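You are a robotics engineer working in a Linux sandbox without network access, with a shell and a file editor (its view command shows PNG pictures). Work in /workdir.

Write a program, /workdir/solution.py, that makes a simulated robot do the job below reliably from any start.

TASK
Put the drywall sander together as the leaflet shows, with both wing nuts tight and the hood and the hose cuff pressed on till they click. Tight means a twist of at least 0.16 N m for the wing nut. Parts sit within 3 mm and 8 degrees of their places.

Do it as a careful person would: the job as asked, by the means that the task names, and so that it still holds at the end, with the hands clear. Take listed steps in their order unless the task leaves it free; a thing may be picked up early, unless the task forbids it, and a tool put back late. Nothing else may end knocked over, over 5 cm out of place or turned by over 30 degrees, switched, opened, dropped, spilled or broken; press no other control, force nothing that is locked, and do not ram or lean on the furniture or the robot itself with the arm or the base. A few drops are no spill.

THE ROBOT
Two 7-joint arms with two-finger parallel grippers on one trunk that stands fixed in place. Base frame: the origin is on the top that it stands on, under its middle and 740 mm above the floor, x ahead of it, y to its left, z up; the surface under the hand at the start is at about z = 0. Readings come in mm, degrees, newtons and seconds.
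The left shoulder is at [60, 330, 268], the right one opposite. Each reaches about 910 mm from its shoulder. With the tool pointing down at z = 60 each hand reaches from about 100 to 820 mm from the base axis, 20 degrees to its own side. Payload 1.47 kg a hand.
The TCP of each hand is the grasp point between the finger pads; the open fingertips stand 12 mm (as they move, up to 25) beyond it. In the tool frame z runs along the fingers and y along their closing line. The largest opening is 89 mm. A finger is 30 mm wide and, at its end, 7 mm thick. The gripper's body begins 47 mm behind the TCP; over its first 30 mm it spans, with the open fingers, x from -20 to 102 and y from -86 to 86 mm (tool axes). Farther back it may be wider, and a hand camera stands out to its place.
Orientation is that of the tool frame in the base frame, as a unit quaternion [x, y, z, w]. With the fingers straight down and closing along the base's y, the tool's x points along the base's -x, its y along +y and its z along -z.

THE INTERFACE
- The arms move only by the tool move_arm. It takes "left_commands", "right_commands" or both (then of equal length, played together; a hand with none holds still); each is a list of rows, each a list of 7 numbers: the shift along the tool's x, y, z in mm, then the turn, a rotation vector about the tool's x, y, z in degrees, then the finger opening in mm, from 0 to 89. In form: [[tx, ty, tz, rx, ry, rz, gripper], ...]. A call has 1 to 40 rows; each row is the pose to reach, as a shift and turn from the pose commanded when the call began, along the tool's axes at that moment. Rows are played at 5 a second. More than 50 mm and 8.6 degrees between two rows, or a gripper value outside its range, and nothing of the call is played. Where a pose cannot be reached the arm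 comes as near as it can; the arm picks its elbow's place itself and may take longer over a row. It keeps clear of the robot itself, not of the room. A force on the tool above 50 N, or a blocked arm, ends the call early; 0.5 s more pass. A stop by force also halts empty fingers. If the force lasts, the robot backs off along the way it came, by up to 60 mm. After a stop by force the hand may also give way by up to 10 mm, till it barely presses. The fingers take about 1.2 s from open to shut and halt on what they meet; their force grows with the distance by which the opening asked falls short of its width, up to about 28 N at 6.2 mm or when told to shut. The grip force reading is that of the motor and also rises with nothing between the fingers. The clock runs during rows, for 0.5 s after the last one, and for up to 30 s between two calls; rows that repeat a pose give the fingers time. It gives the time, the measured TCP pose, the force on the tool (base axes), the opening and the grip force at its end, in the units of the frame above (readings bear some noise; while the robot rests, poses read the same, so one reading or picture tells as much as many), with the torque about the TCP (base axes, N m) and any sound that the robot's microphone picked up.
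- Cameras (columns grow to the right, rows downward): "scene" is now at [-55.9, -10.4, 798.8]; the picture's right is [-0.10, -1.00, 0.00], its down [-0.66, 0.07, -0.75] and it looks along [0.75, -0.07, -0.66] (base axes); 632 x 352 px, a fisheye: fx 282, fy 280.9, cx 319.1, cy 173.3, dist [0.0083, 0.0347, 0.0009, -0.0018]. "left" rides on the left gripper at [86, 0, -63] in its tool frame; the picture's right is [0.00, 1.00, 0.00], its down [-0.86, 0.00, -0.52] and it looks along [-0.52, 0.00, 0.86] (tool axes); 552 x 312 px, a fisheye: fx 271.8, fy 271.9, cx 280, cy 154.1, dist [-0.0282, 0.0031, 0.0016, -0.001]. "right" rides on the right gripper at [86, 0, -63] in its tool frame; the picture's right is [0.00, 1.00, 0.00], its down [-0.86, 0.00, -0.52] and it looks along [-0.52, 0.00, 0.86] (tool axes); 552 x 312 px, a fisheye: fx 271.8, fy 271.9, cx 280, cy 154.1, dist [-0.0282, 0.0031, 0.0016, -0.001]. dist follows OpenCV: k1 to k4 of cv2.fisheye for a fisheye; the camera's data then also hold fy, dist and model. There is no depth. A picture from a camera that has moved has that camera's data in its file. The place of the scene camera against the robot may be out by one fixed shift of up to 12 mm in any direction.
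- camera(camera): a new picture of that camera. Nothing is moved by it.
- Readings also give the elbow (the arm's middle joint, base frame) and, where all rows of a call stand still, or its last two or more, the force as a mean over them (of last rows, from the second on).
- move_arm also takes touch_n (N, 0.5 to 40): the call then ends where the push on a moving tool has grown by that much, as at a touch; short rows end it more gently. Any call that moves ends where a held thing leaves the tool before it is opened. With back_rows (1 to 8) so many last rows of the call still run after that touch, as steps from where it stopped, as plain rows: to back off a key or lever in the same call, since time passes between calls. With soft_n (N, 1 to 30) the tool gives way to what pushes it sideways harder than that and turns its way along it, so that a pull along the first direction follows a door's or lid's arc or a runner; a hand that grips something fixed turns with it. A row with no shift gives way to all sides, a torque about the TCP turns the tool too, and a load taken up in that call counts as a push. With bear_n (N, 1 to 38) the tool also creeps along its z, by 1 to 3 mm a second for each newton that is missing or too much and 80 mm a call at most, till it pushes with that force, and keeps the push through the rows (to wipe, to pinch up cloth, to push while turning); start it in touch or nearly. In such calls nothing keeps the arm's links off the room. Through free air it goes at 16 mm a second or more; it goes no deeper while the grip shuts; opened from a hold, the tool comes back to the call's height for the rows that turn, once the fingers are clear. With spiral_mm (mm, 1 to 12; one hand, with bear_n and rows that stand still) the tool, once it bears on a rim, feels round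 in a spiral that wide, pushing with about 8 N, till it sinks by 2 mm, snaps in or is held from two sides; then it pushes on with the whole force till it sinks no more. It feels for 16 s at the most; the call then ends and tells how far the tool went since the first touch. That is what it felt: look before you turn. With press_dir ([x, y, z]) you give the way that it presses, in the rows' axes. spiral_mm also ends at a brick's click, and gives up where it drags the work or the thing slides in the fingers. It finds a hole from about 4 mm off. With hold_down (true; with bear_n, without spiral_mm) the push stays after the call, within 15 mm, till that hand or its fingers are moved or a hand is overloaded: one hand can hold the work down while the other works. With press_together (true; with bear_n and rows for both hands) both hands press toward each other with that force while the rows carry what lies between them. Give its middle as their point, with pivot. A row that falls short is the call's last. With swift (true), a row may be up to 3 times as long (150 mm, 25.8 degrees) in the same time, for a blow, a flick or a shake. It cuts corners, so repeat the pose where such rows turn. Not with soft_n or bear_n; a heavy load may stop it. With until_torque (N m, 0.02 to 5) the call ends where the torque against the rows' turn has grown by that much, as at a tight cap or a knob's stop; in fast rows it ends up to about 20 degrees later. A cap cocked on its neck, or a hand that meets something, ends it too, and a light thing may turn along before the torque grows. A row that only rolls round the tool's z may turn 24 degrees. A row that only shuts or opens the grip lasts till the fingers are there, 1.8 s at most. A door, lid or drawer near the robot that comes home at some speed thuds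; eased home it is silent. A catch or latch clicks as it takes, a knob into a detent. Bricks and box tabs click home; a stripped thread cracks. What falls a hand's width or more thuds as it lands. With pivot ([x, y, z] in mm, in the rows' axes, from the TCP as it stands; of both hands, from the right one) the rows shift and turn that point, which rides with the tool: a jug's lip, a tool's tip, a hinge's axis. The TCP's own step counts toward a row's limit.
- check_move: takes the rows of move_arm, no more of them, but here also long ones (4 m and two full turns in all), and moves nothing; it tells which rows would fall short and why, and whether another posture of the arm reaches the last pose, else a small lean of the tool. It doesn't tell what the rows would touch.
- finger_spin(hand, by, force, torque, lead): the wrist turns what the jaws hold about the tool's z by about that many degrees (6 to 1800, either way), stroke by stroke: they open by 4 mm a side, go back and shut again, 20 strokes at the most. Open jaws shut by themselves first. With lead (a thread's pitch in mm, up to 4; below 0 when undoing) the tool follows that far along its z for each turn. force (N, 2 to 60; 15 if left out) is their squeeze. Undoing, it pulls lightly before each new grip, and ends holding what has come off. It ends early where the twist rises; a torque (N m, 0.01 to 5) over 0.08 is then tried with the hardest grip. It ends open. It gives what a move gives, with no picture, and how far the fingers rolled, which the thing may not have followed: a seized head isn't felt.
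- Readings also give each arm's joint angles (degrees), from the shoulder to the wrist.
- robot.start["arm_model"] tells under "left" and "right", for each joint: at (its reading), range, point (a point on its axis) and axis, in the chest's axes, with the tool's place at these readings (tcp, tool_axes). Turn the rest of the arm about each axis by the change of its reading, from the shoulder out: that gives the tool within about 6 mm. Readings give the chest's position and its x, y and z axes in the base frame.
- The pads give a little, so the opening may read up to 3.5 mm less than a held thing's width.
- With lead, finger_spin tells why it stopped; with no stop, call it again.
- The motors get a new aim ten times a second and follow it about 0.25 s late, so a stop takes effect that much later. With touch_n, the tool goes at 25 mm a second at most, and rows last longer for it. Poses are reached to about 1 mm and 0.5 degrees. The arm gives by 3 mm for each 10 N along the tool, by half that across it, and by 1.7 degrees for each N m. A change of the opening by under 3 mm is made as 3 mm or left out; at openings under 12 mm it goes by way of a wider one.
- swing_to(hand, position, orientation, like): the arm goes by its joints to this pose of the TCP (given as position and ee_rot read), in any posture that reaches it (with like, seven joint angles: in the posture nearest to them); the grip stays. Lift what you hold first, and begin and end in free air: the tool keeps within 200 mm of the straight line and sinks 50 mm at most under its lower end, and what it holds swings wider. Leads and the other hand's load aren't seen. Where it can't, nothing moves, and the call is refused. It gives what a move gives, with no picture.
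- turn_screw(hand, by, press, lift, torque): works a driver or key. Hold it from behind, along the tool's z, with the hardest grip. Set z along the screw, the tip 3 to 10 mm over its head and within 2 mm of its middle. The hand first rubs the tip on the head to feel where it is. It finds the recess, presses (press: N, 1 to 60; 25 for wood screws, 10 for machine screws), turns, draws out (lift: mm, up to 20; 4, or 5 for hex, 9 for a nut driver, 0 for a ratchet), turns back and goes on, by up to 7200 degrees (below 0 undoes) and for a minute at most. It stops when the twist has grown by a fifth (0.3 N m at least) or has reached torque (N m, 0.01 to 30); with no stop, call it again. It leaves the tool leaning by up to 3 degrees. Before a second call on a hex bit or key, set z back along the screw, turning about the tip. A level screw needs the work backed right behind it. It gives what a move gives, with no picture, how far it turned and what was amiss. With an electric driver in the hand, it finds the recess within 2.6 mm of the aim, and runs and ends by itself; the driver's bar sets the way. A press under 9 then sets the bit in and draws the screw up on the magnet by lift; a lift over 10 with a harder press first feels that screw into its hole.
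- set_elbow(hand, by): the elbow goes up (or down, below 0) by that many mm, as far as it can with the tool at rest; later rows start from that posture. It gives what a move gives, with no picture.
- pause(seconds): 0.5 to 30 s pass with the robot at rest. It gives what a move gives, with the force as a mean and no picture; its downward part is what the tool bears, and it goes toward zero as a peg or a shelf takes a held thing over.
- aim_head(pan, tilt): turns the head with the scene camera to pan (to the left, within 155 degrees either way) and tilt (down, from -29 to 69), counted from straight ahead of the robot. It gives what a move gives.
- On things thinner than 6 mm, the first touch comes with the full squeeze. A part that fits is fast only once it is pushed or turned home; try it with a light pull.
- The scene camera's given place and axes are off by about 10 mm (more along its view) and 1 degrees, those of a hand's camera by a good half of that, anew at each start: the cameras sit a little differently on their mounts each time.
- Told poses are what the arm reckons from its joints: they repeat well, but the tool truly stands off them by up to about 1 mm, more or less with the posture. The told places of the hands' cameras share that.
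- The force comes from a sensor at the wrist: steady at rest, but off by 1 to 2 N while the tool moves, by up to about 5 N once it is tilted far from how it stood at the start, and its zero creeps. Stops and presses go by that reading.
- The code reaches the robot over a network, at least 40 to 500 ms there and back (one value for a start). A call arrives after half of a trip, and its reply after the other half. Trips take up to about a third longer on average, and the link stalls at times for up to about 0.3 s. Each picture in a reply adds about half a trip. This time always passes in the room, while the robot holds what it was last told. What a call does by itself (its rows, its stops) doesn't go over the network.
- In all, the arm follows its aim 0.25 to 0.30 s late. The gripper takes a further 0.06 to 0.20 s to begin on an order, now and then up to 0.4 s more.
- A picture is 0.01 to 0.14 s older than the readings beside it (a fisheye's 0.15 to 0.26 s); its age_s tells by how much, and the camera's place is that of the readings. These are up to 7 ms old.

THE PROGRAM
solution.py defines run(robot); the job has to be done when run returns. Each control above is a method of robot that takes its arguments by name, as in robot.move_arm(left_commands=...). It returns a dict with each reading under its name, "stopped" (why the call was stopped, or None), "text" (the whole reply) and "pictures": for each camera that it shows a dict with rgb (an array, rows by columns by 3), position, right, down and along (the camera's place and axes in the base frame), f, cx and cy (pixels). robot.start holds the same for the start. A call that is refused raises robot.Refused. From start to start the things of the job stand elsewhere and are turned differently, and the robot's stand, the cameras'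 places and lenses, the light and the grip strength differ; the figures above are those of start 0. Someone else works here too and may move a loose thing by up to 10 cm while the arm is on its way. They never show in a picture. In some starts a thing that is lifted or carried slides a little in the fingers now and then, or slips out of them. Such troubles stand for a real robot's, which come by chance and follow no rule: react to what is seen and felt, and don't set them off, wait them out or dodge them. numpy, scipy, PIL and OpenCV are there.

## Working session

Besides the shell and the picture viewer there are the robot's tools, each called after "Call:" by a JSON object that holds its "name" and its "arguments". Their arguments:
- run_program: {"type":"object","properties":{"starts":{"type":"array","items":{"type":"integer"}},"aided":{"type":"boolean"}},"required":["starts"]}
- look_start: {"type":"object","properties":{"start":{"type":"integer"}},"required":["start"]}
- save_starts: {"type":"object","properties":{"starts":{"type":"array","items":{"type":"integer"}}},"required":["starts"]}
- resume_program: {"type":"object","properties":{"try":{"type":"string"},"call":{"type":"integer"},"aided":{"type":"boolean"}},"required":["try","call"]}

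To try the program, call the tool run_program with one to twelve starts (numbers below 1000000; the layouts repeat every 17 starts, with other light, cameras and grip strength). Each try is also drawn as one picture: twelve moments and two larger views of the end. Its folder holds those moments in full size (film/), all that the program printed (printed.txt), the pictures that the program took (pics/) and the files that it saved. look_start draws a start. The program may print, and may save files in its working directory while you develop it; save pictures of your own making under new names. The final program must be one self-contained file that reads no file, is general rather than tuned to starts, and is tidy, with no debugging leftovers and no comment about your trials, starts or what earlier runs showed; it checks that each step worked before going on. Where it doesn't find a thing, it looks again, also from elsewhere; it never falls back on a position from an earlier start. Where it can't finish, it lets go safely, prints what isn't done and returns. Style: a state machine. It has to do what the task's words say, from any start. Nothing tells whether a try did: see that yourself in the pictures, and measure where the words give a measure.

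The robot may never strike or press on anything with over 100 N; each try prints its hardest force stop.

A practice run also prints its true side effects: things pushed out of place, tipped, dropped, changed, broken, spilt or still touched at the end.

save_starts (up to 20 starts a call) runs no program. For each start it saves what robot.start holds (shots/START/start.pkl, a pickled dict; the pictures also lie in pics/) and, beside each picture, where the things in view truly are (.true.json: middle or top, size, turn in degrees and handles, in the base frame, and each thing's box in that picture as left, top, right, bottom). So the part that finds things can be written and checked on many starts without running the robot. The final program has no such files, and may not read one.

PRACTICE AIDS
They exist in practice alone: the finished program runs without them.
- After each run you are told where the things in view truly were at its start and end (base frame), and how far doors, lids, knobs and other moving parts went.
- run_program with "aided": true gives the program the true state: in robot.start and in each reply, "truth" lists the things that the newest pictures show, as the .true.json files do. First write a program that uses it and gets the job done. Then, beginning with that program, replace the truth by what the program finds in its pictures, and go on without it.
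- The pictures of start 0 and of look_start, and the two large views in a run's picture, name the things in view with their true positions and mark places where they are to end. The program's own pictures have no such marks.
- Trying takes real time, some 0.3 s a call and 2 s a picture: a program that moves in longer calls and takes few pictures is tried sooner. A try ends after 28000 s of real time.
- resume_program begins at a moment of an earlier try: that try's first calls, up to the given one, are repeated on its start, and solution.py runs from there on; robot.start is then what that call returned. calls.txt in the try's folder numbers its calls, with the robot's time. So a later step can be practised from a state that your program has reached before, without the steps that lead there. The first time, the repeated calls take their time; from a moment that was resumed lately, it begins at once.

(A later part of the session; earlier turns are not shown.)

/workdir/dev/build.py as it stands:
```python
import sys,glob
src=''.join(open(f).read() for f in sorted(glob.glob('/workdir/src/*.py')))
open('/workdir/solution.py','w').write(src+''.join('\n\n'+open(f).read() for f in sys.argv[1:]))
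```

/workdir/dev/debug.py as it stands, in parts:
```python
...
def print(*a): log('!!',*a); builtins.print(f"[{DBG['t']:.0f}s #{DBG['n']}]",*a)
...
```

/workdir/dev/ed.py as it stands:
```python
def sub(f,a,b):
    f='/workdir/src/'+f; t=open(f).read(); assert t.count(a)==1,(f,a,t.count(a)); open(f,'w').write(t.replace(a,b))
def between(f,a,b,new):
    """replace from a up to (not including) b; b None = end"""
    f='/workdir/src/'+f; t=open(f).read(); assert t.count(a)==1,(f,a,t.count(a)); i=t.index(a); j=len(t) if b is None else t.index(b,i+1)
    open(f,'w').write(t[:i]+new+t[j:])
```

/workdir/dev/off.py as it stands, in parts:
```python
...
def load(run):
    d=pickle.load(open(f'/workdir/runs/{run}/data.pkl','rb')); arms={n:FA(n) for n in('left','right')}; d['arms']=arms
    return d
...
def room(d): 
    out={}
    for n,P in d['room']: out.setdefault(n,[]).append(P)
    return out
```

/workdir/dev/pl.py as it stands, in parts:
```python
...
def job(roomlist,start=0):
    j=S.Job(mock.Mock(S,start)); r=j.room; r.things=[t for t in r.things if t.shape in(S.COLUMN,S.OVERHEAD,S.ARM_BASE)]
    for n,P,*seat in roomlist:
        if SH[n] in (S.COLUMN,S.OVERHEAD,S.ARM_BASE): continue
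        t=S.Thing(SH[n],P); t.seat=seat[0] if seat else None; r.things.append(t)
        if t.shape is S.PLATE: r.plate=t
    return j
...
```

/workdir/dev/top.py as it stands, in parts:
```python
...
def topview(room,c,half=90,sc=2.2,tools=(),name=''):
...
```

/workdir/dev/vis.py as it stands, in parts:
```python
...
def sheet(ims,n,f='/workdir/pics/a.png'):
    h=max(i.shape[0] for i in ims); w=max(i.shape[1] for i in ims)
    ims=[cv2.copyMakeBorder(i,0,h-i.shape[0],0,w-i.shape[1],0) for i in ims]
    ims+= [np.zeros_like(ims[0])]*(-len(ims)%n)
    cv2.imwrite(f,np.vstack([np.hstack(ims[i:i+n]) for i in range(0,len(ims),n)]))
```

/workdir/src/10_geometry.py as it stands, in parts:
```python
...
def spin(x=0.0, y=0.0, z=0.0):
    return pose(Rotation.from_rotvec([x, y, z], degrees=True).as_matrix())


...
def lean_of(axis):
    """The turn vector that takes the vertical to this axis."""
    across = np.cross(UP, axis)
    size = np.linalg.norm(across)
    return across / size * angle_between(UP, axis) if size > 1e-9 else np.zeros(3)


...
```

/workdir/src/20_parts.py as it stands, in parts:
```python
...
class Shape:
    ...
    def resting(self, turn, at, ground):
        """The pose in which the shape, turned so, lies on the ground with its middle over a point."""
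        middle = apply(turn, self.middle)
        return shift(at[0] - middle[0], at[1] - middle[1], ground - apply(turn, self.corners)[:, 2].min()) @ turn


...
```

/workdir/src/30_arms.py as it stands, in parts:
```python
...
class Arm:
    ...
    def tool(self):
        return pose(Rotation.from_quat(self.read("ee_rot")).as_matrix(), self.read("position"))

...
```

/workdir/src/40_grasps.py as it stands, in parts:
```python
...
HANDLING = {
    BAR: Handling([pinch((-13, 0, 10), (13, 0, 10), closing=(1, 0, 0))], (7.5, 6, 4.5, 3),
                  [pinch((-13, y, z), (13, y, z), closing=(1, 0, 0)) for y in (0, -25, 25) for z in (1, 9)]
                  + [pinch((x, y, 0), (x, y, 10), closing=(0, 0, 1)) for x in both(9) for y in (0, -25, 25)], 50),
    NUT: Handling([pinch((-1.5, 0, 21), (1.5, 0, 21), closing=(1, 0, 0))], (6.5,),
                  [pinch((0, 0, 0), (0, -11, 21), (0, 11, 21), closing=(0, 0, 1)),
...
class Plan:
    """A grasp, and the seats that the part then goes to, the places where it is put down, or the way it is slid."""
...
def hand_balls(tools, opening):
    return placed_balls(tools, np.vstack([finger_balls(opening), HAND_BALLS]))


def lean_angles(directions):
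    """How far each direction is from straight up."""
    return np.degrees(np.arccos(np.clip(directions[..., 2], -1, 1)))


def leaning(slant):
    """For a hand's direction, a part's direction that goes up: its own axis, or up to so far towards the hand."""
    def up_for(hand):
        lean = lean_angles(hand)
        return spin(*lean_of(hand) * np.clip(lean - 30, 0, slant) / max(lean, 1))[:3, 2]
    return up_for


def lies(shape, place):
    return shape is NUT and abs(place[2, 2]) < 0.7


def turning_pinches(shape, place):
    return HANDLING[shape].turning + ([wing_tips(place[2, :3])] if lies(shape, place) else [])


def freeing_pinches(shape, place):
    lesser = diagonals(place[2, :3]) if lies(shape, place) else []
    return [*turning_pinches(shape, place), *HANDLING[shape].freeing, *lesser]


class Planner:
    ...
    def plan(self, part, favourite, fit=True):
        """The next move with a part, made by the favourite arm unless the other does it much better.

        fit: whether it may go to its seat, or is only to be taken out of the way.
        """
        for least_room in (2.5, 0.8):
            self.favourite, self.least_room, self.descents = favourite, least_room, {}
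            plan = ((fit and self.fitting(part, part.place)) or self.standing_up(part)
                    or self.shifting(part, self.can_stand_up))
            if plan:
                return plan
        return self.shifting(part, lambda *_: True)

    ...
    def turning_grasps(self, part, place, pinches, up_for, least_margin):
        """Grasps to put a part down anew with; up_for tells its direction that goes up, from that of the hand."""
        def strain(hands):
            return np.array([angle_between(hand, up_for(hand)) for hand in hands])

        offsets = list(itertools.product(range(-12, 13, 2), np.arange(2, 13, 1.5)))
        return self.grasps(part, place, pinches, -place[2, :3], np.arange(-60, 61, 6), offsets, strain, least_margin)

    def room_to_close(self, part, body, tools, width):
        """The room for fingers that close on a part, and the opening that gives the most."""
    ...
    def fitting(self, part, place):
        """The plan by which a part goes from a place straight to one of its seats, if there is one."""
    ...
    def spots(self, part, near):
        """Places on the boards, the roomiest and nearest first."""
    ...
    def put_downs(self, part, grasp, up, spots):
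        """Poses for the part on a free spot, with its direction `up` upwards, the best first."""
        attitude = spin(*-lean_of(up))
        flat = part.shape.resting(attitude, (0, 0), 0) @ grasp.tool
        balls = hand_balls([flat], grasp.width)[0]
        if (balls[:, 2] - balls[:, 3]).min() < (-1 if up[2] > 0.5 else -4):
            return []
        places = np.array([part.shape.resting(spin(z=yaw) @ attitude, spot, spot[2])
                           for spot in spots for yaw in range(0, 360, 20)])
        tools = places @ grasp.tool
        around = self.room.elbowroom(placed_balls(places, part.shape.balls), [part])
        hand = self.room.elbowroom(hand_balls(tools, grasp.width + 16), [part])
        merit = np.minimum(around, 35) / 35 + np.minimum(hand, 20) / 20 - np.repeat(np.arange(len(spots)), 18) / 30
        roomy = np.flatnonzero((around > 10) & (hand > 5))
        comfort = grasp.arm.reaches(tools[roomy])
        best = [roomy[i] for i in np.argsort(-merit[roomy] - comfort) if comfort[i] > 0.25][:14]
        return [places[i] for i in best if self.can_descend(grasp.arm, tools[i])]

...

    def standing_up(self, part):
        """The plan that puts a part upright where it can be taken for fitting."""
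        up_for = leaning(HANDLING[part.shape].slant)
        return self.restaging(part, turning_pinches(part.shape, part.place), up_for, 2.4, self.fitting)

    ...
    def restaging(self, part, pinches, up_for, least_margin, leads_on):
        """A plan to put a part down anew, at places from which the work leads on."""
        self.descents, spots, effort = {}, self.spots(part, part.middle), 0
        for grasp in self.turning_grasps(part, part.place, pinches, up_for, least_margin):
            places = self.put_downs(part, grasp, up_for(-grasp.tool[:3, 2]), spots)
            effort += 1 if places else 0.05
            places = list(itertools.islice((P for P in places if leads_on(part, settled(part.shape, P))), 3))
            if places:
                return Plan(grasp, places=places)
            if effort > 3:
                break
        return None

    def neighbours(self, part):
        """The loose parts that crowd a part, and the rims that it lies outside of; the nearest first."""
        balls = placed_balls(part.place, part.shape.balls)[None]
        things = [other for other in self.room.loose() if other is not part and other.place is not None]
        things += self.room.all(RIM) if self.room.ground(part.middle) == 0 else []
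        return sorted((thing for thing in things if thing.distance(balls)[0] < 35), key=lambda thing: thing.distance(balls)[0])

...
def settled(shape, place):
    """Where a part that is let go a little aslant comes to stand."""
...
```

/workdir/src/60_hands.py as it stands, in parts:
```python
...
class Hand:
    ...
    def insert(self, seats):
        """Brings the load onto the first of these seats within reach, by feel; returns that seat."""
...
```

```bash
cd /workdir; cat dev/debug.py dev/t2.py dev/off.py dev/hard2.py dev/top.py dev/x_nut.py dev/pl.py dev/pp.py
```

```text
import pickle,time,traceback,builtins
np.set_printoptions(precision=1,suppress=True,linewidth=200)
NAMES={'sander plate':PLATE,'clamp bar':BAR,'wing nut':NUT,'dust grid':GRID,'sander hood':HOOD,'suction ring':RING,'hose cuff':CUFF,'sander hood board':BOARD,'sander parts board':BOARD}
DBG=dict(pics=[],truth=[],state='',t=0,n=0,swings=0,plans=[],sum=[])
MAXSB=8
LOG=open('log.txt','w')
def log(*a): builtins.print(f"[{DBG['t']:.0f}s c{time.process_time():.0f} #{DBG['n']}]",*a,file=LOG,flush=True)
def print(*a): log('!!',*a); builtins.print(f"[{DBG['t']:.0f}s #{DBG['n']}]",*a)
class Spy:
    def __init__(s,r): s.r=r; s.Refused=r.Refused; s.start=r.start
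    def __getattr__(s,n):
        f=getattr(s.r,n)
        def g(**k):
            try: o=f(**k)
            except s.Refused as e: log('   REFUSED',n,e,np.round(k.get('like',[]))); raise
            DBG['n']+=1; DBG['t']=o.get('time_s',DBG['t'])
            if n=='check_move' and 'fall short' in o['text']: log('   check:',o['text'][o['text'].find('('):][:150])
            if n=='move_arm' and DBG['state'][:4]=='MAKE' and 'touch_n' in k:
                h=[x for x in k if x.endswith('commands')][0][:-9]; log('      ',np.array(o[h+'_position']),np.array(o[h+'_contact_force']),o['stopped'])
            if n=='swing_to': DBG['swings']+=1
            if o.get('truth'): DBG['truth']=o['truth']
            if o.get('stopped') and 'as much as was asked' not in o['stopped'] and 'amount asked' not in o['stopped']: print('   STOP',o['stopped'][:120])
            for l in o['text'].splitlines():
                if l.startswith('heard'): log('   SOUND',l); DBG['sum'].append(l[7:])
            return o
        return g
def hook(cls,name):
    def deco(f):
        old=getattr(cls,name); setattr(cls,name,lambda s,*a,**k:f(old,s,*a,**k))
    return deco
def roomdump(r): return [(t.shape.name,t.place,t.seat) for t in r.things]
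@hook(Arm,'picture')
def _(old,a):
    p=old(a); ok,j=cv2.imencode('.png',p.data['rgb'])
    DBG['pics'].append(dict(p.data,rgb=j,tool=p.tool,width=p.opening,arm=a.name,mount=a.mount,truth=DBG['truth'],state=DBG['state'],time=DBG['t'],n=DBG['n'],room=roomdump(a.cell.room))); return p
@hook(Arm,'finish')
def _(old,a,path,rest=0):
    pred=a.chain.follow(a.joints[None],path)[-1,0]; old(a,path,rest)
    if not np.abs(pred-a.joints).max()<15: log('   posture off',pred,a.joints)
@hook(Arm,'travel')
def _(old,a,goal,then=(),rest=0):
    try: return old(a,goal,then,rest)
    except Blocked as e: log('   blocked:',e,a.joints,goal[:3,3],tool_angles(goal)[0],round(tool_angles(goal)[1])); raise
def true_of(th):
    ts=[t for t in DBG['truth'] if NAMES.get(t['name']) is th.shape and 'centre' in t]
    if not ts or th.place is None: return ''
    t=min(ts,key=lambda t:np.linalg.norm(t['centre']-th.middle))
    return f"err {th.middle-t['centre']} true yaw {t['yaw']} tilt {t['tilt']}"
def desc(th): return f"{th.shape.name} "+('?' if th.place is None else f"{th.middle} yaw {heading(th.place[:3,0]):.1f} tilt {angle_between(th.place[:3,2],UP):.0f} {true_of(th)}")
_ref=refine
def refine(*a,**k):
    r=_ref(*a,**k); DBG['ref']=r; return r
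_loc=locate
def locate(*a,**k):
    r=_loc(*a,**k); DBG['match']=round(float(r.match),2); return r
@hook(Eyes,'measure')
def _(old,s,arm,part): old(s,arm,part); log('measured',arm.name[0],desc(part),'match',DBG['match'])
@hook(Eyes,'confirm')
def _(old,s,arm,part):
    try: old(s,arm,part)
    finally: r=DBG['ref']; log('  confirm %.2f'%r.match,apply(r.place,part.shape.middle)-part.middle)
@hook(Eyes,'measure_plate')
def _(old,s,arm): r=old(s,arm); log('plate',arm.name[0],desc(s.plate),'match %.2f'%DBG['ref'].match); return r
@hook(Eyes,'seek')
def _(old,s,arm,near):
    miss=[p for p in s.room.loose() if p.place is None]; old(s,arm,near); log('SEEK',near,[desc(p) for p in miss])
@hook(Eyes,'calibrate')
def _(old,s,arm,pics): old(s,arm,pics); log('mount',arm.name,arm.mount[:3,3],turn_vector(arm.mount).round(2).tolist(),len(pics))
@hook(Eyes,'survey')
def _(old,s,**k): old(s,**k); log('surveyed; missing',[t.shape.name for t in s.room.things if t.place is None],'boards',len(s.room.all(BOARD)))
@hook(Planner,'plan')
def _(old,s,part,fav,fit=True):
    DBG['plans'].append(dict(room=roomdump(s.room),part=s.room.things.index(part),fav=fav.name,n=DBG['n'],joints=[a.joints for a in s.arms]))
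    t=time.process_time(); p=old(s,part,fav,fit)
    if not p: log('plan none',part.shape.name,'%.0fs'%(time.process_time()-t))
    else: g=p.grasp; T=part.place@g.tool; log('plan',g.arm.name[0],'seats' if p.seats else 'places',len(p.seats or p.places),f'w {g.width:.0f}/{g.opening:.0f} lean {lean_angles(-T[:3,2]):.0f} tool',g.tool[:3,3],*([p.places[0][:3,3],'tilt %.0f'%lean_angles(p.places[0][:3,2])] if p.places else []),'room',s.least_room,'%.0fs'%(time.process_time()-t))
    return p
@hook(Hand,'take')
def _(old,s,part,g):
    try: old(s,part,g)
    finally: log('  take width',s.arm.width)
@hook(Hand,'lower')
def _(old,s,goal,force,doubt=3.0):
    r=old(s,goal,force,doubt); log('    lower',s.arm.tool[:3,3],'touch' if r else '-','exp z %.1f'%goal[2,3],'F',force,'w',s.arm.width); DBG['low']=DBG.get('low',0)+1; return r
@hook(Arm,'feel')
def _(old,s,goal,force,slow=12.0):
    r=old(s,goal,force,slow)
    if not s.load: log('    feel',s.tool[:3,3],'touch' if r else '-','goal',goal[:3,3],'F',s.read('contact_force'))
    return r
@hook(Arm,'grip')
def _(old,s,o):
    z=s.tool[2,3]; r=old(s,o)
    if DBG['state'][:4]=='PICK' and o<89: log('    grip %.0f -> %.1f'%(o,r),'z %.1f %.1f'%(z,s.tool[2,3]),'F',s.read('contact_force'))
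    return r
@hook(Hand,'find_ledge')
def _(old,s,e,fit): r=old(s,e,fit); log('  ledge %+.1f'%(r[2,3]-e[2,3])); DBG['ledge']=r[2,3]; DBG['low']=0; return r
@hook(Hand,'insert')
def _(old,s,seats): r=old(s,seats); log('  inserted, depth %.1f'%(DBG['ledge']-s.arm.tool[2,3])); DBG['sum'].append(f"{s.arm.load.part.shape.name.split()[-1]}:{DBG['low']-1}"); return r
@hook(Hand,'slide')
def _(old,s,part,g,way): old(s,part,g,way); log('  slid',way); DBG['sum'].append('slid')
@hook(Hand,'catch_wings')
def _(old,s):
    r=old(s)
    if r: log('    wings risen',r)
    return r
@hook(Hand,'twist')
def _(old,s): r=old(s); DBG.setdefault('tw',[]).append(round(float(r),2)); return r
@hook(Hand,'screw_down')
def _(old,s):
    try: r=old(s); log('  screwed %.2f'%r); DBG['sum'].append('T%.2f/%.1f'%(DBG['tw'][-1],r)); return r
    finally: log('  twists',DBG.pop('tw',0))
@hook(Hand,'press_on')
def _(old,s,part,place): r=old(s,part,place); log('  pressed',r,'stood %.1f over'%(place[2,3]-part.place[2,3])); return r
for st in State:
    @hook(Job,st.name.lower())
    def _(old,s,st=st):
        DBG['state']=st.name+' '+(s.part.shape.name if s.part else '')
        if st in(State.PICK,State.FIT,State.SCREW,State.PRESS,State.RESTAGE,State.MAKE_ROOM,State.RECOVER): log(st.name)
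        return old(s)
@hook(Job,'after_setback')
def _(old,s,state,trouble):
    if not isinstance(trouble,Setback): log(traceback.format_exc()); print('BUG',repr(trouble))
    DBG['sb']=DBG.get('sb',0)+1
    r=old(s,state,trouble)
    return State.FINISH if r and DBG['sb']>=MAXSB else r
def run(robot):
    j=Job(Spy(robot)); c=j.cell
    try: j.run()
    finally:
        pickle.dump(dict(pics=DBG['pics'],plans=DBG['plans'],room=roomdump(c.room),mounts={a.name:a.mount for a in c.arms},start={k:v for k,v in robot.start.items() if k!='pictures'}),open('data.pkl','wb'))
        print('cpu %.0f'%time.process_time(),'swings',DBG['swings'],*DBG['sum'])
from top import *
import itertools
ims=[]
def why(run,n):
    d=load(run); p=min(d['plans'],key=lambda p:abs(p['n']-n)); j=job(p['room']); P=j.planner
    part=[t for t in j.room.things if t.shape.name==p['room'][p['part']][0] and t.place is not None and np.allclose(t.place,p['room'][p['part']][1])][0]
    P.least_room=2.5; P.favourite=j.cell.arms[1]; up_for=S.leaning(S.HANDLING[part.shape].slant)
    spots=P.spots(part,part.middle); print(run,n,part.middle,'up',part.place[2,:3].round(2).tolist(),'spots',np.array(spots)[:5,:2].round().tolist())
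    k=0; T=[]
    for g in itertools.islice(P.turning_grasps(part,part.place,S.turning_pinches(part.shape,part.place),up_for,2.4),400):
        pl=P.put_downs(part,g,up_for(-g.tool[:3,2]),spots); k+=1
        if k%10==1 or pl and len(T)<3: print('  ',k,g.arm.name,g.width,g.tool[:3,3],'lean %.0f'%S.lean_angles(-(part.place@g.tool)[:3,2]),len(pl),[bool(P.fitting(part,S.settled(part.shape,x))) for x in pl[:4]])
        if pl: T.append((part.place@g.tool,g.opening))
        if k>70: break
    print('  n',k,'descents',len(P.descents))
    ims.append(topview(j.room,part.middle,half=170,sc=1.3,name=run,tools=T[:1]))
for a in sys.argv[1:]: why(a.split(':')[0],int(a.split(':')[1]))
vis.sheet(ims,3)
import sys,pickle,numpy as np,time,cv2
sys.path[:0]=['/workdir','/workdir/dev']
import solution as S, vis
np.set_printoptions(precision=1,suppress=True,linewidth=200)
class FA:
    def __init__(s,name): s.name=name; s.mount=np.eye(4); s.calibrated=False
def load(run):
    d=pickle.load(open(f'/workdir/runs/{run}/data.pkl','rb')); arms={n:FA(n) for n in('left','right')}; d['arms']=arms
    return d
def pic(d,i,cal=None):
    p=d['pics'][i]; a=d['arms'][p['arm']]; a.tool=p['tool']; a.width=p['width']
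    if cal: a.mount=d['mounts'][a.name]; a.calibrated=True
    if np.asarray(p["rgb"]).ndim<3: p=dict(p,rgb=cv2.imdecode(p["rgb"],1))
    return S.Picture(p,a)
def room(d): 
    out={}
    for n,P in d['room']: out.setdefault(n,[]).append(P)
    return out
from top import *
ims=[]
def show(j,n,run):
    t=time.process_time(); q=j.planner.plan(n,j.cell.arms[1]); t=time.process_time()-t
    if not q: print('  none %.0fs'%t); return None
    T=n.place@q.grasp.tool; print('  ',q.grasp.arm.name,'w',q.grasp.width,q.grasp.opening,'lean %.0f'%S.lean_angles(-T[:3,2]),'room',j.planner.least_room,'tilt %.0f'%S.lean_angles(q.places[0][:3,2]),'%.0fs'%t)
    ims.append(topview(j.room,n.middle,half=90,sc=2,name=run,tools=[(T,q.grasp.opening)])); return q
for run in sys.argv[1:]:
    d=load(run); j=job(d['plans'][-1]['room'])
    for n in j.room.all(S.NUT):
        if n.seat is not None or n.place is None: continue
        print(run,n.middle,[t.shape.name for t in j.planner.neighbours(n)])
        show(j,n,run)
        for t in j.planner.neighbours(n):
            if t.shape is S.RIM:
                m=j.planner.sliding(t,n); print('  slide',m and (m.grasp.arm.name,m.slide,(t.place@m.grasp.tool)[:3,3]))
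                if m:
                    on=[x for x in j.room.things if x.place is not None and np.linalg.norm((x.middle-t.middle)[:2])<175 and j.room.ground(x.middle)>0]
                    for x in on: x.place=S.shift(*m.slide*0.88)@x.place
                    show(j,n,run+' slid')
vis.sheet(ims,4)
from pl import *
def topview(room,c,half=90,sc=2.2,tools=(),name=''):
    ch=S.Chart((c[0],c[1],0),(half,half),sc); im=np.full(ch.shape+(3,),90,np.uint8)
    col={S.BOARD:(120,170,200),S.RIM:(40,80,140),S.NUT:(230,230,230),S.CUFF:(0,0,0),S.RING:(0,0,220),S.BAR:(220,80,0),S.HOOD:(220,80,0),S.GRID:(255,255,255)}
    for t in sorted(room.things,key=lambda t:t.shape not in(S.BOARD,)):
        if t.place is None or t.shape is S.OVERHEAD: continue
        im[ch.shadow(t.shape.solids,t.place)>0]=col.get(t.shape,(150,150,150))
    for T,o in tools:
        for s in S.finger_solids(o)[::3]:
            cv2.polylines(im,[cv2.convexHull(ch.cells(S.apply(T,s.corners)).astype(np.int32))],True,(0,255,0))
    im=np.ascontiguousarray(im.transpose(1,0,2)[::-1,::-1]); cv2.putText(im,name,(3,14),0,.5,(0,255,255),1); return im
if __name__=='__main__':
    ims=[]
    for run in sys.argv[1:]:
        d=load(run); j=job(d['room'])
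        n=min(j.room.all(S.NUT),key=lambda n:n.middle[2]); print(run,n.middle,n.place[:3,2],n.place[2,:3])
        ims.append(topview(j.room,n.middle,name=run))
    vis.sheet(ims,3)
# only stand the nuts up, the one on the table first
STEPS=(NUT,NUT)
DONE=[]
def _choose(s):
    parts=[p for p in s.room.loose() if p.shape is NUT and p.place is not None and all(np.linalg.norm(p.middle-x)>10 for x in DONE)]
    return s.turn_to(min(parts,key=lambda p:p.middle[2]))
Job.choose=_choose
@hook(Job,'pick')
def _(old,s):
    if s.move.seats: DONE.append(s.part.middle); print('STANDS',s.part.middle); return State.ADVANCE
    return old(s)
MAXSB=4
import os; os.chdir('/tmp')
from off import *
import mock
SH={s.name:s for s in vars(S).values() if isinstance(s,S.Shape)}
def job(roomlist,start=0):
    j=S.Job(mock.Mock(S,start)); r=j.room; r.things=[t for t in r.things if t.shape in(S.COLUMN,S.OVERHEAD,S.ARM_BASE)]
    for n,P,*seat in roomlist:
        if SH[n] in (S.COLUMN,S.OVERHEAD,S.ARM_BASE): continue
        t=S.Thing(SH[n],P); t.seat=seat[0] if seat else None; r.things.append(t)
        if t.shape is S.PLATE: r.plate=t
    return j
def simulate(j):
    out=[]
    for j.step in range(8):
        j.choose(); part=j.part
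        for k in range(4):
            t=time.process_time(); p=j.planner.plan(part,j.arm); t=time.process_time()-t
            if not p: out.append(f'{part.shape.name.split()[-1]}:FAIL({t:.0f}s)'); part.seat=j.room.seats(part.shape)[0]; break
            g=p.grasp; T=part.place@g.tool; j.arm=g.arm
            if p.seats: part.seat=p.seats[0]; out.append(f'{part.shape.name.split()[-1]}:{g.arm.name[0]}'+(f'({t:.0f}s)' if t>2 else '')); break
            out.append(f'[{g.arm.name[0]} w{g.width:.0f}/{g.opening:.0f} l{S.lean_angles(-T[:3,2]):.0f} t{S.lean_angles(p.places[0][:3,2]):.0f} {t:.0f}s]'); part.place=S.settled(part.shape,p.places[0])
        j.room.move_plate(j.room.plate.place)
    return ' '.join(out)
if __name__=='__main__':
    for run in sys.argv[1:]:
        d=load(run); print(run,simulate(job(d['plans'][0]['room'] if 'plans' in d else d['room'])),flush=True)
from pl import *
# pp.py run n n n : pictures nearest after those call numbers, with model overlay
run=sys.argv[1]; d=load(run); ims=[]
for n in map(int,sys.argv[2:]):
    i=min(range(len(d['pics'])),key=lambda i:abs(d['pics'][i]['n']-n)); p=d['pics'][i]
    P=pic(d,i); P.arm.mount=p['mount']; im=cv2.resize(P.rgb[...,::-1].astype(np.uint8),None,fx=1.5,fy=1.5,interpolation=cv2.INTER_CUBIC)
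    for name,place,seat in p['room']:
        if place is None or SH[name] not in S.PARTS+(S.PLATE,): continue
        if not P.shows(S.apply(place,SH[name].middle),-60): continue
        pts,_=S.contour(SH[name].solids,place,P,3)
        for u in P.project(S.apply(place,pts)): cv2.circle(im,(int((u[0]+.5)*1.5),int((u[1]+.5)*1.5)),1,(0,255,0),-1)
    cv2.putText(im,f"#{p['n']} {p['state']}",(3,14),0,.5,(0,255,255),1); ims.append(im)
vis.sheet(ims,2)
```

```bash
cd /workdir; export OMP_NUM_THREADS=1; python3 dev/build.py; python3 dev/t2.py 044_start7:183 044_start7:321 044_start2:226 2>&1 | cut -c1-200; grep -v "grip\|feel\|lower" runs/044_start7/log.txt | cut -c1-200 | head -60
```

```text
044_start7 183 [ 302.4 -455.6   13.4] up [-0.96, 0.29, -0.04] spots [[241.0, -410.0], [298.0, -452.0], [210.0, -364.0], [224.0, -463.0], [333.0, -346.0]]
   1 right 21.0 [-19.7   3.8  10.5] lean 6 0 []
   11 right 21.0 [-17.1   7.3  10.4] lean 2 0 []
  n 18 descents 6
044_start7 321 [ 296.  -454.4   13.6] up [-0.96, 0.27, 0.01] spots [[241.0, -410.0], [298.0, -452.0], [210.0, -364.0], [224.0, -463.0], [333.0, -346.0]]
   1 right 21.0 [-17.2   4.8  10.5] lean 1 0 []
   11 right 21.0 [-18.3   3.1  10.5] lean 1 0 []
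  n 16 descents 6
044_start2 226 [ 293.8 -271.2   13.5] up [-0.96, -0.26, -0.07] spots [[291.0, -274.0], [420.0, -312.0], [262.0, -226.0], [298.0, -348.0], [359.0, -192.0]]
   1 right 37.6 [-17.4  -4.7   4.8] lean 6 0 []
   11 left 21.0 [-20.3  -3.4  10.5] lean 7 0 []
  n 12 descents 12
[12s c1 #8]    check: (row 7: the arm would meet the robot's body; short by 23.0 mm and 8.0 degrees; another posture of the arm reaches the last pose)
[12s c1 #9]    check: (row 6: the arm would meet the robot's body; short by 23.0 mm and 8.0 degrees; another posture of the arm reaches the last pose)
[12s c1 #10]    check: (row 6: the arm would meet the robot's body; short by 23.0 mm and 8.0 degrees; another posture of the arm reaches the last pose)
[75s c5 #59] mount left [-0.7  6.  10.9] [0.2, -0.39, 0.35] 9
[101s c6 #76] mount right [-1.9  1.3 14.5] [-0.24, 0.04, 0.2] 9
[101s c13 #76] surveyed; missing [] boards 2
[101s c15 #76] plan none wing nut 1s
[127s c16 #83] measured r wing nut [ 128.6 -469.9    9.3] yaw 10.8 tilt 84 err [-1.4 -0.9  0.3] true yaw -174.0 tilt 82 match 0.84
[127s c18 #83] plan none wing nut 2s
[127s c18 #83] MAKE_ROOM
[146s c18 #90]        [ 360.8 -422.9   30.3] [-0.1 -0.1  0.2] stopped in row 16 (right hand): the force on the tool changed by as much as was asked; the commanded pose now lies on the row's line, as f
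[150s c19 #92]        [ 401.  -418.7   32. ] [-0.4  0.  -0.3] None
[153s c19 #94]   slid [39.7  4.6  0. ]
[192s c28 #128] surveyed; missing [] boards 2
[192s c32 #128] plan r places 3 w 31/47 lean 24 tool [-19.3   8.9  13.5] [ 344.1 -318.3   13.5] tilt 88 room 2.5 3s
[207s c32 #130]    blocked: the right arm has no posture for that pose [-35.5 -11.1 -26.7 114.7  -5.3  75.5  15.6] [ 172.4 -429.4   94.4] [-11.3  11.8   0. ] 44
[214s c33 #136] measured r wing nut [ 130.2 -470.6    7.9] yaw 38.6 tilt 95 err [-0.8 -1.6  0.9] true yaw -156.0 tilt 90 match 0.89
[214s c35 #136] plan r places 3 w 38/54 lean 18 tool [-19.    6.3   9.3] [ 344.7 -314.8   14.7] tilt 95 room 2.5 2s
[214s c35 #136] PICK
[222s c35 #140]   confirm 0.64 [-0.3  0.  -0.1]
[230s c35 #143] !!    STOP stopped in row 1 (right hand): the held thing left the tool; the commanded pose is now the measured one
[232s c35 #145]   take width 13.9
[232s c35 #145] !! pick: the wing nut lies askew in the fingers
[232s c35 #145] RECOVER
[246s c36 #152] plan r places 3 w 21/37 lean 12 tool [-20.8  -2.5  10.5] [ 303.3 -461.5   13.5] tilt 90 room 2.5 1s
[249s c37 #153]    blocked: the right arm has no posture for that pose [ 20.1  -5.5 -21.3 148.1   3.9  54.3  14.9] [ 177.9 -446.6  100.4] [  6.  -15.2   0. ] -158
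[249s c37 #153]    blocked: the right arm has no posture for that pose [ 20.1  -5.5 -21.3 148.1   3.9  54.3  14.9] [ 220.6 -367.2  100.4] [-16.   -3.3   0. ] 102
[249s c37 #153]    blocked: the right arm has no posture for that pose [ 20.1  -5.5 -21.3 148.1   3.9  54.3  14.9] [ 188.6 -464.   100.4] [ 10.9 -12.2   0. ] -138
[249s c37 #153]    blocked: the right arm has no posture for that pose [ 20.1  -5.5 -21.3 148.1   3.9  54.3  14.9] [ 241.  -366.6  100.4] [-16.2   2.4   0. ] 82
[256s c37 #159] measured r wing nut [ 232.1 -425.    13.4] yaw 128.2 tilt 91 err [ 0.1 -2.   0.4] true yaw -49.0 tilt 90 match 0.86
[256s c38 #159] plan r places 3 w 21/37 lean 12 tool [-21.   -2.1  10.5] [ 296.2 -462.8   13.5] tilt 90 room 2.5 1s
[256s c38 #159] PICK
[267s c39 #163]   confirm 0.75 [-1.1  1.4 -0. ]
[275s c39 #167]   take width 21.2
[275s c39 #167] RESTAGE
[299s c40 #183] measured r wing nut [ 302.4 -455.6   13.4] yaw 177.6 tilt 92 err [-0.6 -1.6  0.4] true yaw -10.0 tilt 90 match 0.81
[299s c41 #183] plan r places 3 w 21/37 lean 12 tool [-21.4   2.2  10.4] [ 299.9 -442.1   13.5] tilt 90 room 2.5 1s
[299s c41 #183] PICK
[306s c41 #187]   confirm 0.74 [-1.4 -0.4 -0. ]
[315s c41 #191]   take width 21.2
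[315s c41 #191] RESTAGE
[336s c42 #204] measured r wing nut [ 300.5 -453.6   13.5] yaw 155.4 tilt 94 err [-0.5 -1.6  0.5] true yaw -10.0 tilt 90 match 0.72
[336s c43 #204] plan r places 3 w 21/37 lean 7 tool [-20.3  -3.4  10.5] [ 303.3 -461.5   13.5] tilt 90 room 2.5 1s
[336s c43 #204] PICK
[344s c43 #208]   confirm 0.80 [-0.8  0.3 -0. ]
[352s c43 #212]   take width 21.2
[352s c43 #212] RESTAGE
[372s c44 #225] measured r wing nut [ 300.2 -452.5   13.4] yaw -144.4 tilt 92 err [ 0.2 -1.5  0.4] true yaw 30.0 tilt 90 match 0.77
[372s c45 #225] plan r places 3 w 21/37 lean 12 tool [-21.2   2.3  10.5] [ 299.9 -442.1   13.5] tilt 90 room 2.5 1s
[372s c45 #225] PICK
[380s c45 #229]   confirm 0.80 [-1.2 -1.3 -0. ]
[389s c45 #233]   take width 21.2
[389s c45 #233] RESTAGE
[414s c46 #247] measured r wing nut [ 300.  -453.6   13.5] yaw 160.1 tilt 93 err [ 0.  -1.6  0.5] true yaw -10.0 tilt 90 match 0.74
[414s c47 #247] plan r places 3 w 21/37 lean 12 tool [-21.6  -1.7  10.4] [ 296.2 -462.8   13.5] tilt 90 room 2.5 1s
[414s c47 #247] PICK
[421s c47 #251]   confirm 0.80 [-1.2 -0.1 -0. ]
[430s c47 #255]   take width 20.7
[430s c47 #255] RESTAGE
[453s c49 #271] measured r wing nut [ 300.7 -454.5   13.4] yaw 176.7 tilt 92 err [-0.3 -1.5  0.4] true yaw -10.0 tilt 90 match 0.79
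```

```bash
cd /workdir; export OMP_NUM_THREADS=1; cat dev/ed.py; python3 - <<'E'
import sys; sys.path.insert(0,'dev')
from ed import *
f='src/40_grasps.py'
sub(f,'''        offsets = list(itertools.product(range(-12, 13, 2), np.arange(2, 13, 1.5)))
        return self.grasps(part, place, pinches, -place[2, :3], np.arange(-60, 61, 6), offsets, strain, least_margin)
''','''        offsets = list(itertools.product(range(-12, 13, 2), np.arange(2, 13, 1.5)))
        grasps = self.grasps(part, place, pinches, -place[2, :3], np.arange(-60, 61, 6), offsets, strain, least_margin)
        return (grasp for grasp in grasps if clears_ground(part.shape, grasp, up_for(-grasp.tool[:3, 2])))
''')
sub(f,'''        attitude = spin(*-lean_of(up))
        flat = part.shape.resting(attitude, (0, 0), 0) @ grasp.tool
        balls = hand_balls([flat], grasp.width)[0]
        if (balls[:, 2] - balls[:, 3]).min() < (-1 if up[2] > 0.5 else -4):
            return []
''','''        attitude = spin(*-lean_of(up))
''')
sub(f,'''def lies(shape, place):''','''def clears_ground(shape, grasp, up):
    """Whether the hand stays off the ground when it sets a part down with its direction `up` upwards."""
    balls = hand_balls([shape.resting(spin(*-lean_of(up)), (0, 0), 0) @ grasp.tool], grasp.width)[0]
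    return (balls[:, 2] - balls[:, 3]).min() > (-1 if up[2] > 0.5 else -4)


def lies(shape, place):''')
sub(f,'''        self.descents, spots, effort = {}, self.spots(part, part.middle), 0
        for grasp in self.turning_grasps(part, part.place, pinches, up_for, least_margin):
            places = self.put_downs(part, grasp, up_for(-grasp.tool[:3, 2]), spots)
            effort += 1 if places else 0.05
''','''        self.descents, spots, effort = {}, self.spots(part, part.middle), 0
        for grasp in self.turning_grasps(part, part.place, pinches, up_for, least_margin):
            places = self.put_downs(part, grasp, up_for(-grasp.tool[:3, 2]), spots)
            effort += 1 if places else 0.2
''')
E
python3 dev/build.py; cat > dev/t5.py <<'E'
from top import *
ims=[]
for a in sys.argv[1:]:
    run,n=a.split(':'); n=int(n)
    d=load(run); p=min(d['plans'],key=lambda p:abs(p['n']-n)); j=job(p['room']); P=j.planner
    part=[t for t in j.room.things if t.shape.name==p['room'][p['part']][0] and t.place is not None and np.allclose(t.place,p['room'][p['part']][1])][0]
    out=[]
    for k in range(4):
        t=time.process_time(); q=P.plan(part,j.cell.arms[1]); t=time.process_time()-t
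        if not q: out.append('none %.0fs'%t); ims.append(topview(j.room,part.middle,half=120,sc=1.6,name=a)); break
        T=part.place@q.grasp.tool
        ims.append(topview(j.room,part.middle,half=120,sc=1.6,name=a,tools=[(T,q.grasp.opening)]))
        if q.seats: out.append('fit'); break
        out.append(f'[{q.grasp.arm.name[0]} w{q.grasp.width:.0f}/{q.grasp.opening:.0f} l{S.lean_angles(-T[:3,2]):.0f} t{S.lean_angles(q.places[0][:3,2]):.0f} {q.places[0][:2,3]} r{P.least_room} {t:.0f}s]'); part.place=S.settled(part.shape,q.places[0])
    print(a,*out)
vis.sheet(ims,4)
E
python3 dev/t5.py 044_start7:183 044_start2:226 044_start16:999
```

```text
def sub(f,a,b):
    f='/workdir/src/'+f; t=open(f).read(); assert t.count(a)==1,(f,a,t.count(a)); open(f,'w').write(t.replace(a,b))
def between(f,a,b,new):
    """replace from a up to (not including) b; b None = end"""
    f='/workdir/src/'+f; t=open(f).read(); assert t.count(a)==1,(f,a,t.count(a)); i=t.index(a); j=len(t) if b is None else t.index(b,i+1)
    open(f,'w').write(t[:i]+new+t[j:])
044_start7:183 [r w21/37 l12 t90 [ 299.9 -442.1] r2.5 1s] [r w21/37 l6 t90 [ 299.9 -442.1] r2.5 1s] [r w21/37 l6 t90 [ 299.9 -442.1] r2.5 1s] [r w21/37 l6 t90 [ 299.9 -442.1] r2.5 1s]
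044_start2:226 [r w21/37 l7 t90 [ 299.2 -280.3] r2.5 2s] [l w38/54 l0 t26 [ 293.4 -269.6] r2.5 1s] fit
044_start16:999 none 2sTraceback (most recent call last):
  File "<stdin>", line 4, in <module>
  File "/workdir/dev/ed.py", line 2, in sub
    f='/workdir/src/'+f; t=open(f).read(); assert t.count(a)==1,(f,a,t.count(a)); open(f,'w').write(t.replace(a,b))
                           ~~~~^^^
FileNotFoundError: [Errno 2] No such file or directory: '/workdir/src/src/40_grasps.py'
```

```bash
cd /workdir; cat runs/044_start16/log.txt | cut -c1-200 | head -40; ls runs/044_start16 runs/044_start16/* | head -30
```

```text
[67s c4 #52] mount left [1.8 3.6 5.2] [0.18, -0.16, -0.18] 9
[93s c5 #70] mount right [-3.1 -0.3  6.4] [-0.55, -0.4, 0.01] 9
[93s c13 #70] surveyed; missing [] boards 2
[93s c14 #70] plan none wing nut 1s
[114s c14 #79] measured r wing nut [ 131.1 -266.1    9.1] yaw -68.9 tilt 86 err [-0.9 -0.1  0.1] true yaw 131.0 tilt 80 match 0.74
[114s c15 #79] plan none wing nut 1s
[114s c15 #79] MAKE_ROOM
[138s c15 #89]        [ 361.6 -217.2   30.3] [-0.2  0.1  0.4] stopped in row 16 (left hand): the force on the tool changed by as much as was asked; the commanded pose now lies on the row's line, as fa
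[138s c15 #89]     feel [ 361.6 -217.2   30.3] touch goal [ 362.6 -217.6   27.8] F [-0.2  0.1  0.4]
[142s c15 #91]        [ 401.  -216.6   32.4] [-1.4  0.   0.4] None
[144s c15 #93]   slid [40.   1.3  0. ]
[199s c28 #136] surveyed; missing [] boards 2
[199s c30 #136] plan none wing nut 2s
[224s c32 #147] measured r wing nut [ 133.2 -267.5    7.4] yaw -75.1 tilt 91 err [ 0.2 -0.5  0.4] true yaw 108.0 tilt 90 match 0.83
[224s c34 #147] plan none wing nut 3s
[224s c34 #147] MAKE_ROOM
[224s c34 #147] !! make_room: no way to take the wing nut
[224s c34 #147] RECOVER
[230s c37 #148] plan none wing nut 3s
[237s c38 #154] measured r wing nut [ 133.1 -267.6    7.5] yaw -72.0 tilt 90 err [ 0.1 -0.6  0.5] true yaw 108.0 tilt 90 match 0.82
[237s c41 #154] plan none wing nut 3s
[237s c41 #154] MAKE_ROOM
[237s c41 #154] !! make_room: no way to take the wing nut
[237s c41 #154] RECOVER
[242s c44 #155] plan none wing nut 3s
[249s c45 #161] measured r wing nut [ 133.1 -267.6    7.4] yaw -75.1 tilt 91 err [ 0.1 -0.6  0.4] true yaw 108.0 tilt 90 match 0.85
[249s c47 #161] plan none wing nut 3s
[249s c47 #161] MAKE_ROOM
[249s c47 #161] !! make_room: no way to take the wing nut
[249s c47 #161] RECOVER
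[254s c50 #162] plan none wing nut 3s
[260s c51 #168] measured r wing nut [ 132.9 -267.5    7.6] yaw -68.9 tilt 89 err [-0.1 -0.5  0.6] true yaw 108.0 tilt 90 match 0.86
[260s c53 #168] plan none wing nut 3s
[260s c53 #168] MAKE_ROOM
[260s c53 #168] !! make_room: no way to take the wing nut
[260s c53 #168] !! not done: wing nut, wing nut
[270s c54 #171] !! cpu 54 swings 13 slid
runs/044_start16/calls.txt
runs/044_start16/data.pkl
runs/044_start16/film.png
runs/044_start16/log.txt
runs/044_start16/printed.txt
runs/044_start16/solution.py

runs/044_start16:
calls.txt
data.pkl
film
film.png
log.txt
pics
printed.txt
solution.py

runs/044_start16/film:
00_0s.png
01_18s.png
02_36s.png
03_47s.png
04_72s.png
05_90s.png
06_115s.png
07_142s.png
08_172s.png
09_196s.png
10_237s.png
11_270s.png
```

```bash
cd /workdir; export OMP_NUM_THREADS=1; python3 - <<'E'
import sys; sys.path.insert(0,'dev')
from ed import *
f='40_grasps.py'
sub(f,'''        offsets = list(itertools.product(range(-12, 13, 2), np.arange(2, 13, 1.5)))
        return self.grasps(part, place, pinches, -place[2, :3], np.arange(-60, 61, 6), offsets, strain, least_margin)
''','''        offsets = list(itertools.product(range(-12, 13, 2), np.arange(2, 13, 1.5)))
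        grasps = self.grasps(part, place, pinches, -place[2, :3], np.arange(-60, 61, 6), offsets, strain, least_margin)
        return (grasp for grasp in grasps if clears_ground(part.shape, grasp, up_for(-grasp.tool[:3, 2])))
''')
sub(f,'''        attitude = spin(*-lean_of(up))
        flat = part.shape.resting(attitude, (0, 0), 0) @ grasp.tool
        balls = hand_balls([flat], grasp.width)[0]
        if (balls[:, 2] - balls[:, 3]).min() < (-1 if up[2] > 0.5 else -4):
            return []
''','''        attitude = spin(*-lean_of(up))
''')
sub(f,'''def lies(shape, place):''','''def clears_ground(shape, grasp, up):
    """Whether the hand stays off the ground when it sets a part down with its direction `up` upwards."""
    balls = hand_balls([shape.resting(spin(*-lean_of(up)), (0, 0), 0) @ grasp.tool], grasp.width)[0]
    return (balls[:, 2] - balls[:, 3]).min() > (-1 if up[2] > 0.5 else -4)


def lies(shape, place):''')
sub(f,'''            effort += 1 if places else 0.05
''','''            effort += 1 if places else 0.2
''')
E
python3 dev/build.py; python3 dev/t5.py 044_start7:183 044_start2:226 044_start16:999; ls /workdir/pics/a.png /tmp/pics/a.png
```

```text
044_start7:183 [r w21/37 l12 t90 [ 288.2 -448.8] r2.5 2s] [r w38/49 l0 t90 [ 306.1 -445.7] r2.5 2s] [r w38/54 l0 t90 [ 306.1 -445.7] r2.5 1s] [r w38/54 l0 t90 [ 306.1 -445.7] r2.5 1s]
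044_start2:226 [r w21/37 l7 t90 [ 299.2 -280.3] r2.5 2s] [l w38/54 l0 t26 [ 293.4 -269.6] r2.5 1s] fit
044_start16:999 none 2s
/workdir/pics/a.pngls: cannot access '/tmp/pics/a.png': No such file or directory
```

```bash
cd /workdir; export OMP_NUM_THREADS=1; cat > dev/t6.py <<'E'
from top import *
import itertools
run,n='044_start7',183
d=load(run); p=min(d['plans'],key=lambda p:abs(p['n']-n)); j=job(p['room']); P=j.planner
part=[t for t in j.room.things if t.shape.name==p['room'][p['part']][0] and t.place is not None and np.allclose(t.place,p['room'][p['part']][1])][0]
for k in range(2):
    q=P.plan(part,j.cell.arms[1]); part.place=S.settled(part.shape,q.places[0])
P.least_room=2.5; up_for=S.leaning(26); spots=P.spots(part,part.middle); print(np.array(spots)[:,:2].round().tolist())
k=0
for g in itertools.islice(P.turning_grasps(part,part.place,S.turning_pinches(part.shape,part.place),up_for,2.4),30):
    pl=P.put_downs(part,g,up_for(-g.tool[:3,2]),spots); k+=1
    print('  ',k,g.arm.name,g.width,g.tool[:3,3],'lean %.0f'%S.lean_angles(-(part.place@g.tool)[:3,2]),len(pl),[bool(P.fitting(part,S.settled(part.shape,x))) for x in pl[:4]])
vis.sheet([topview(j.room,(350,-200),half=400,sc=1.1,name=run)],1)
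E
python3 dev/t6.py
```

```text
[[241.0, -410.0], [298.0, -452.0], [210.0, -364.0], [224.0, -463.0], [333.0, -346.0], [287.0, -378.0], [344.0, -421.0], [376.0, -467.0], [280.0, -329.0], [236.0, 148.0], [236.0, 198.0], [236.0, 248.0], [236.0, 298.0], [186.0, 147.0], [336.0, 148.0], [186.0, 197.0]]
   1 right 37.6 [-16.9   0.   14. ] lean 0 1 [False]
   2 right 37.6 [-16.9   0.   16. ] lean 0 2 [False, False]
   3 right 37.6 [-16.9   0.   18. ] lean 0 2 [False, False]
   4 right 37.6 [-16.9   0.   20. ] lean 0 3 [False, False, False]
   5 right 37.6 [-16.9   0.   22. ] lean 0 3 [False, False, False]
   6 right 37.6 [-16.9   0.   24. ] lean 0 4 [False, False, False, False]
   7 right 37.6 [-16.9   0.   26. ] lean 0 4 [False, False, False, False]
   8 right 37.6 [-16.9   0.   28. ] lean 0 5 [False, False, False, True]
```

View /workdir/pics/a.png

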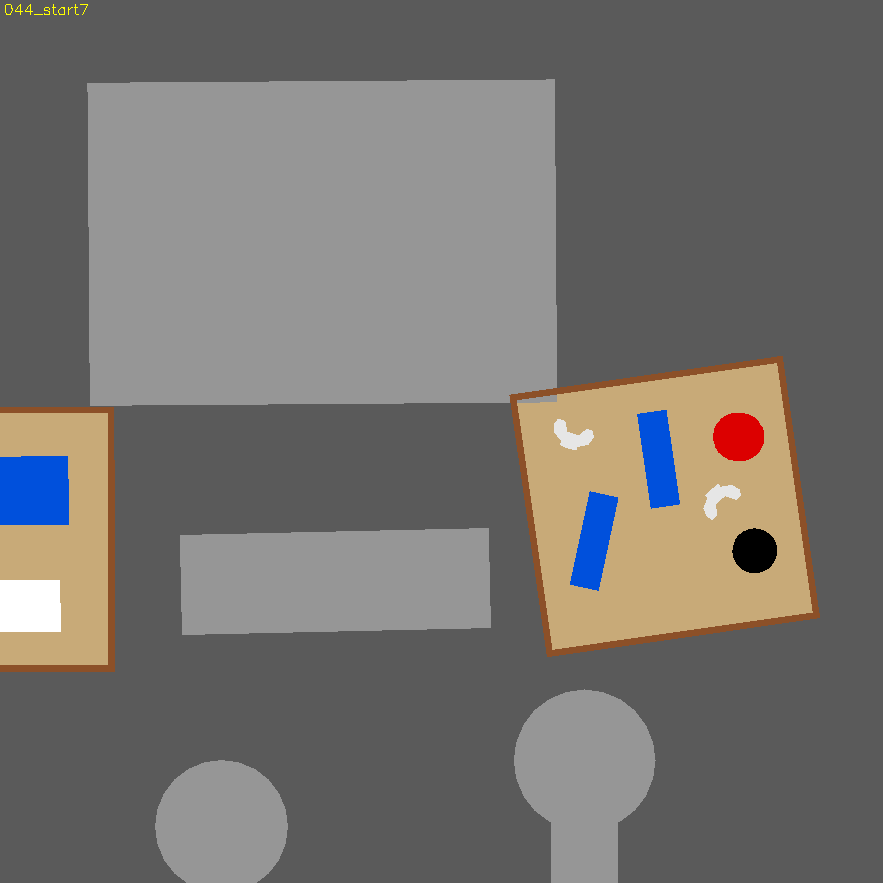

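```bash
cd /workdir; export OMP_NUM_THREADS=1; python3 - <<'E'
import sys; sys.path.insert(0,'dev')
from ed import *
f='40_grasps.py'
sub(f,'''            plan = ((fit and self.fitting(part, part.place)) or self.standing_up(part)
                    or self.shifting(part, self.can_stand_up))
''','''            plan = ((fit and self.fitting(part, part.place)) or self.standing_up(part, part.place)
                    or self.shifting(part, self.standing_up))
''')
between(f,'    def standing_up(self, part):','    def neighbours(','''    def standing_up(self, part, place):
        """The plan that takes a part from a place and puts it upright where it can be taken for fitting."""
        way = turning_pinches(part.shape, place), leaning(HANDLING[part.shape].slant), 2.4
        return self.restaging(part, place, way, self.spots(part, place[:3, 3]), self.fitting)

    def shifting(self, part, leads_on):
        """The plan that lays an upturned part over, or takes a part to a better place as it is."""
        pinches, now = turning_pinches(part.shape, part.place), part.place[2, :3]
        flat = np.array([np.sign(now[0]), 0, 0]) if lies(part.shape, part.place) else now
        ways = [(pinches, leaning(100), 2.4)] if lean_angles(now) > 135 else []
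        ways += [(pinches, lambda hand: flat, 2.4), (freeing_pinches(part.shape, part.place), lambda hand: now, 1.9)]
        spots = [spot for spot in self.spots(part, part.middle) if np.linalg.norm(spot - part.middle) > 30]
        return next(filter(None, (self.restaging(part, part.place, way, spots, leads_on) for way in ways)), None)

    def restaging(self, part, place, way, spots, leads_on):
        """A plan to put a part down anew, at places from which the work leads on; the way is that of `turning_grasps`."""
        self.descents, up_for, effort = {}, way[1], 0
        for grasp in self.turning_grasps(part, place, *way):
            places = self.put_downs(part, grasp, up_for(-grasp.tool[:3, 2]), spots)
            effort += 1 if places else 0.2
            places = list(itertools.islice((P for P in places if leads_on(part, settled(part.shape, P))), 3))
            if places:
                return Plan(grasp, places=places)
            if effort > 3:
                break
        return None

''')
E
python3 dev/build.py; python3 dev/t5.py 044_start7:183 044_start2:226 044_start7:152; time python3 dev/pl.py 041_start0 041_start9 041_start12 041_start3
```

```text
044_start7:183 [r w21/37 l2 t90 [ 249.5 -403.3] r0.8 13s] [r w21/37 l12 t90 [ 299.9 -442.1] r0.8 39s] none 19s
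044_start2:226 [r w21/37 l7 t90 [ 412.  -305.5] r2.5 7s] [r w38/49 l0 t26 [ 293.4 -269.6] r2.5 1s] fit
044_start7:152 [r w21/37 l12 t90 [ 299.9 -462.8] r2.5 6s] [r w38/45 l0 t26 [ 300.3 -448.5] r2.5 2s] fit
041_start0 bar:r bar:r [l w21/37 l18 t90 9s] [l w38/54 l0 t26 2s] nut:l [l w38/45 l0 t26 2s] nut:l grid:l hood:l ring:r [r w40/56 l28 t18 3s] cuff:l
041_start9 bar:r bar:r [r w38/54 l0 t26 3s] nut:r [l w38/54 l0 t26 2s] nut:l grid:l [l w32/43 l32 t22 10s] hood:l ring:r cuff:r
041_start12 bar:r bar:r(6s) [r w38/54 l0 t26 2s] nut:r [l w38/49 l0 t26 2s] nut:l [l w8/24 l12 t0 3s] grid:l [l w32/43 l32 t22 10s] hood:l ring:r [r w40/56 l6 t94 11s] [l w40/56 l30 t18 2s] cuff:l
041_start3 bar:r bar:r [l w38/54 l0 t26 2s] nut:l nut:FAIL(1s) [l w8/24 l12 t0 3s] grid:l [l w32/43 l49 t22 11s] hood:l ring:l cuff:l
real	1m33.598s
user	1m30.702s
sys	0m1.829s
```

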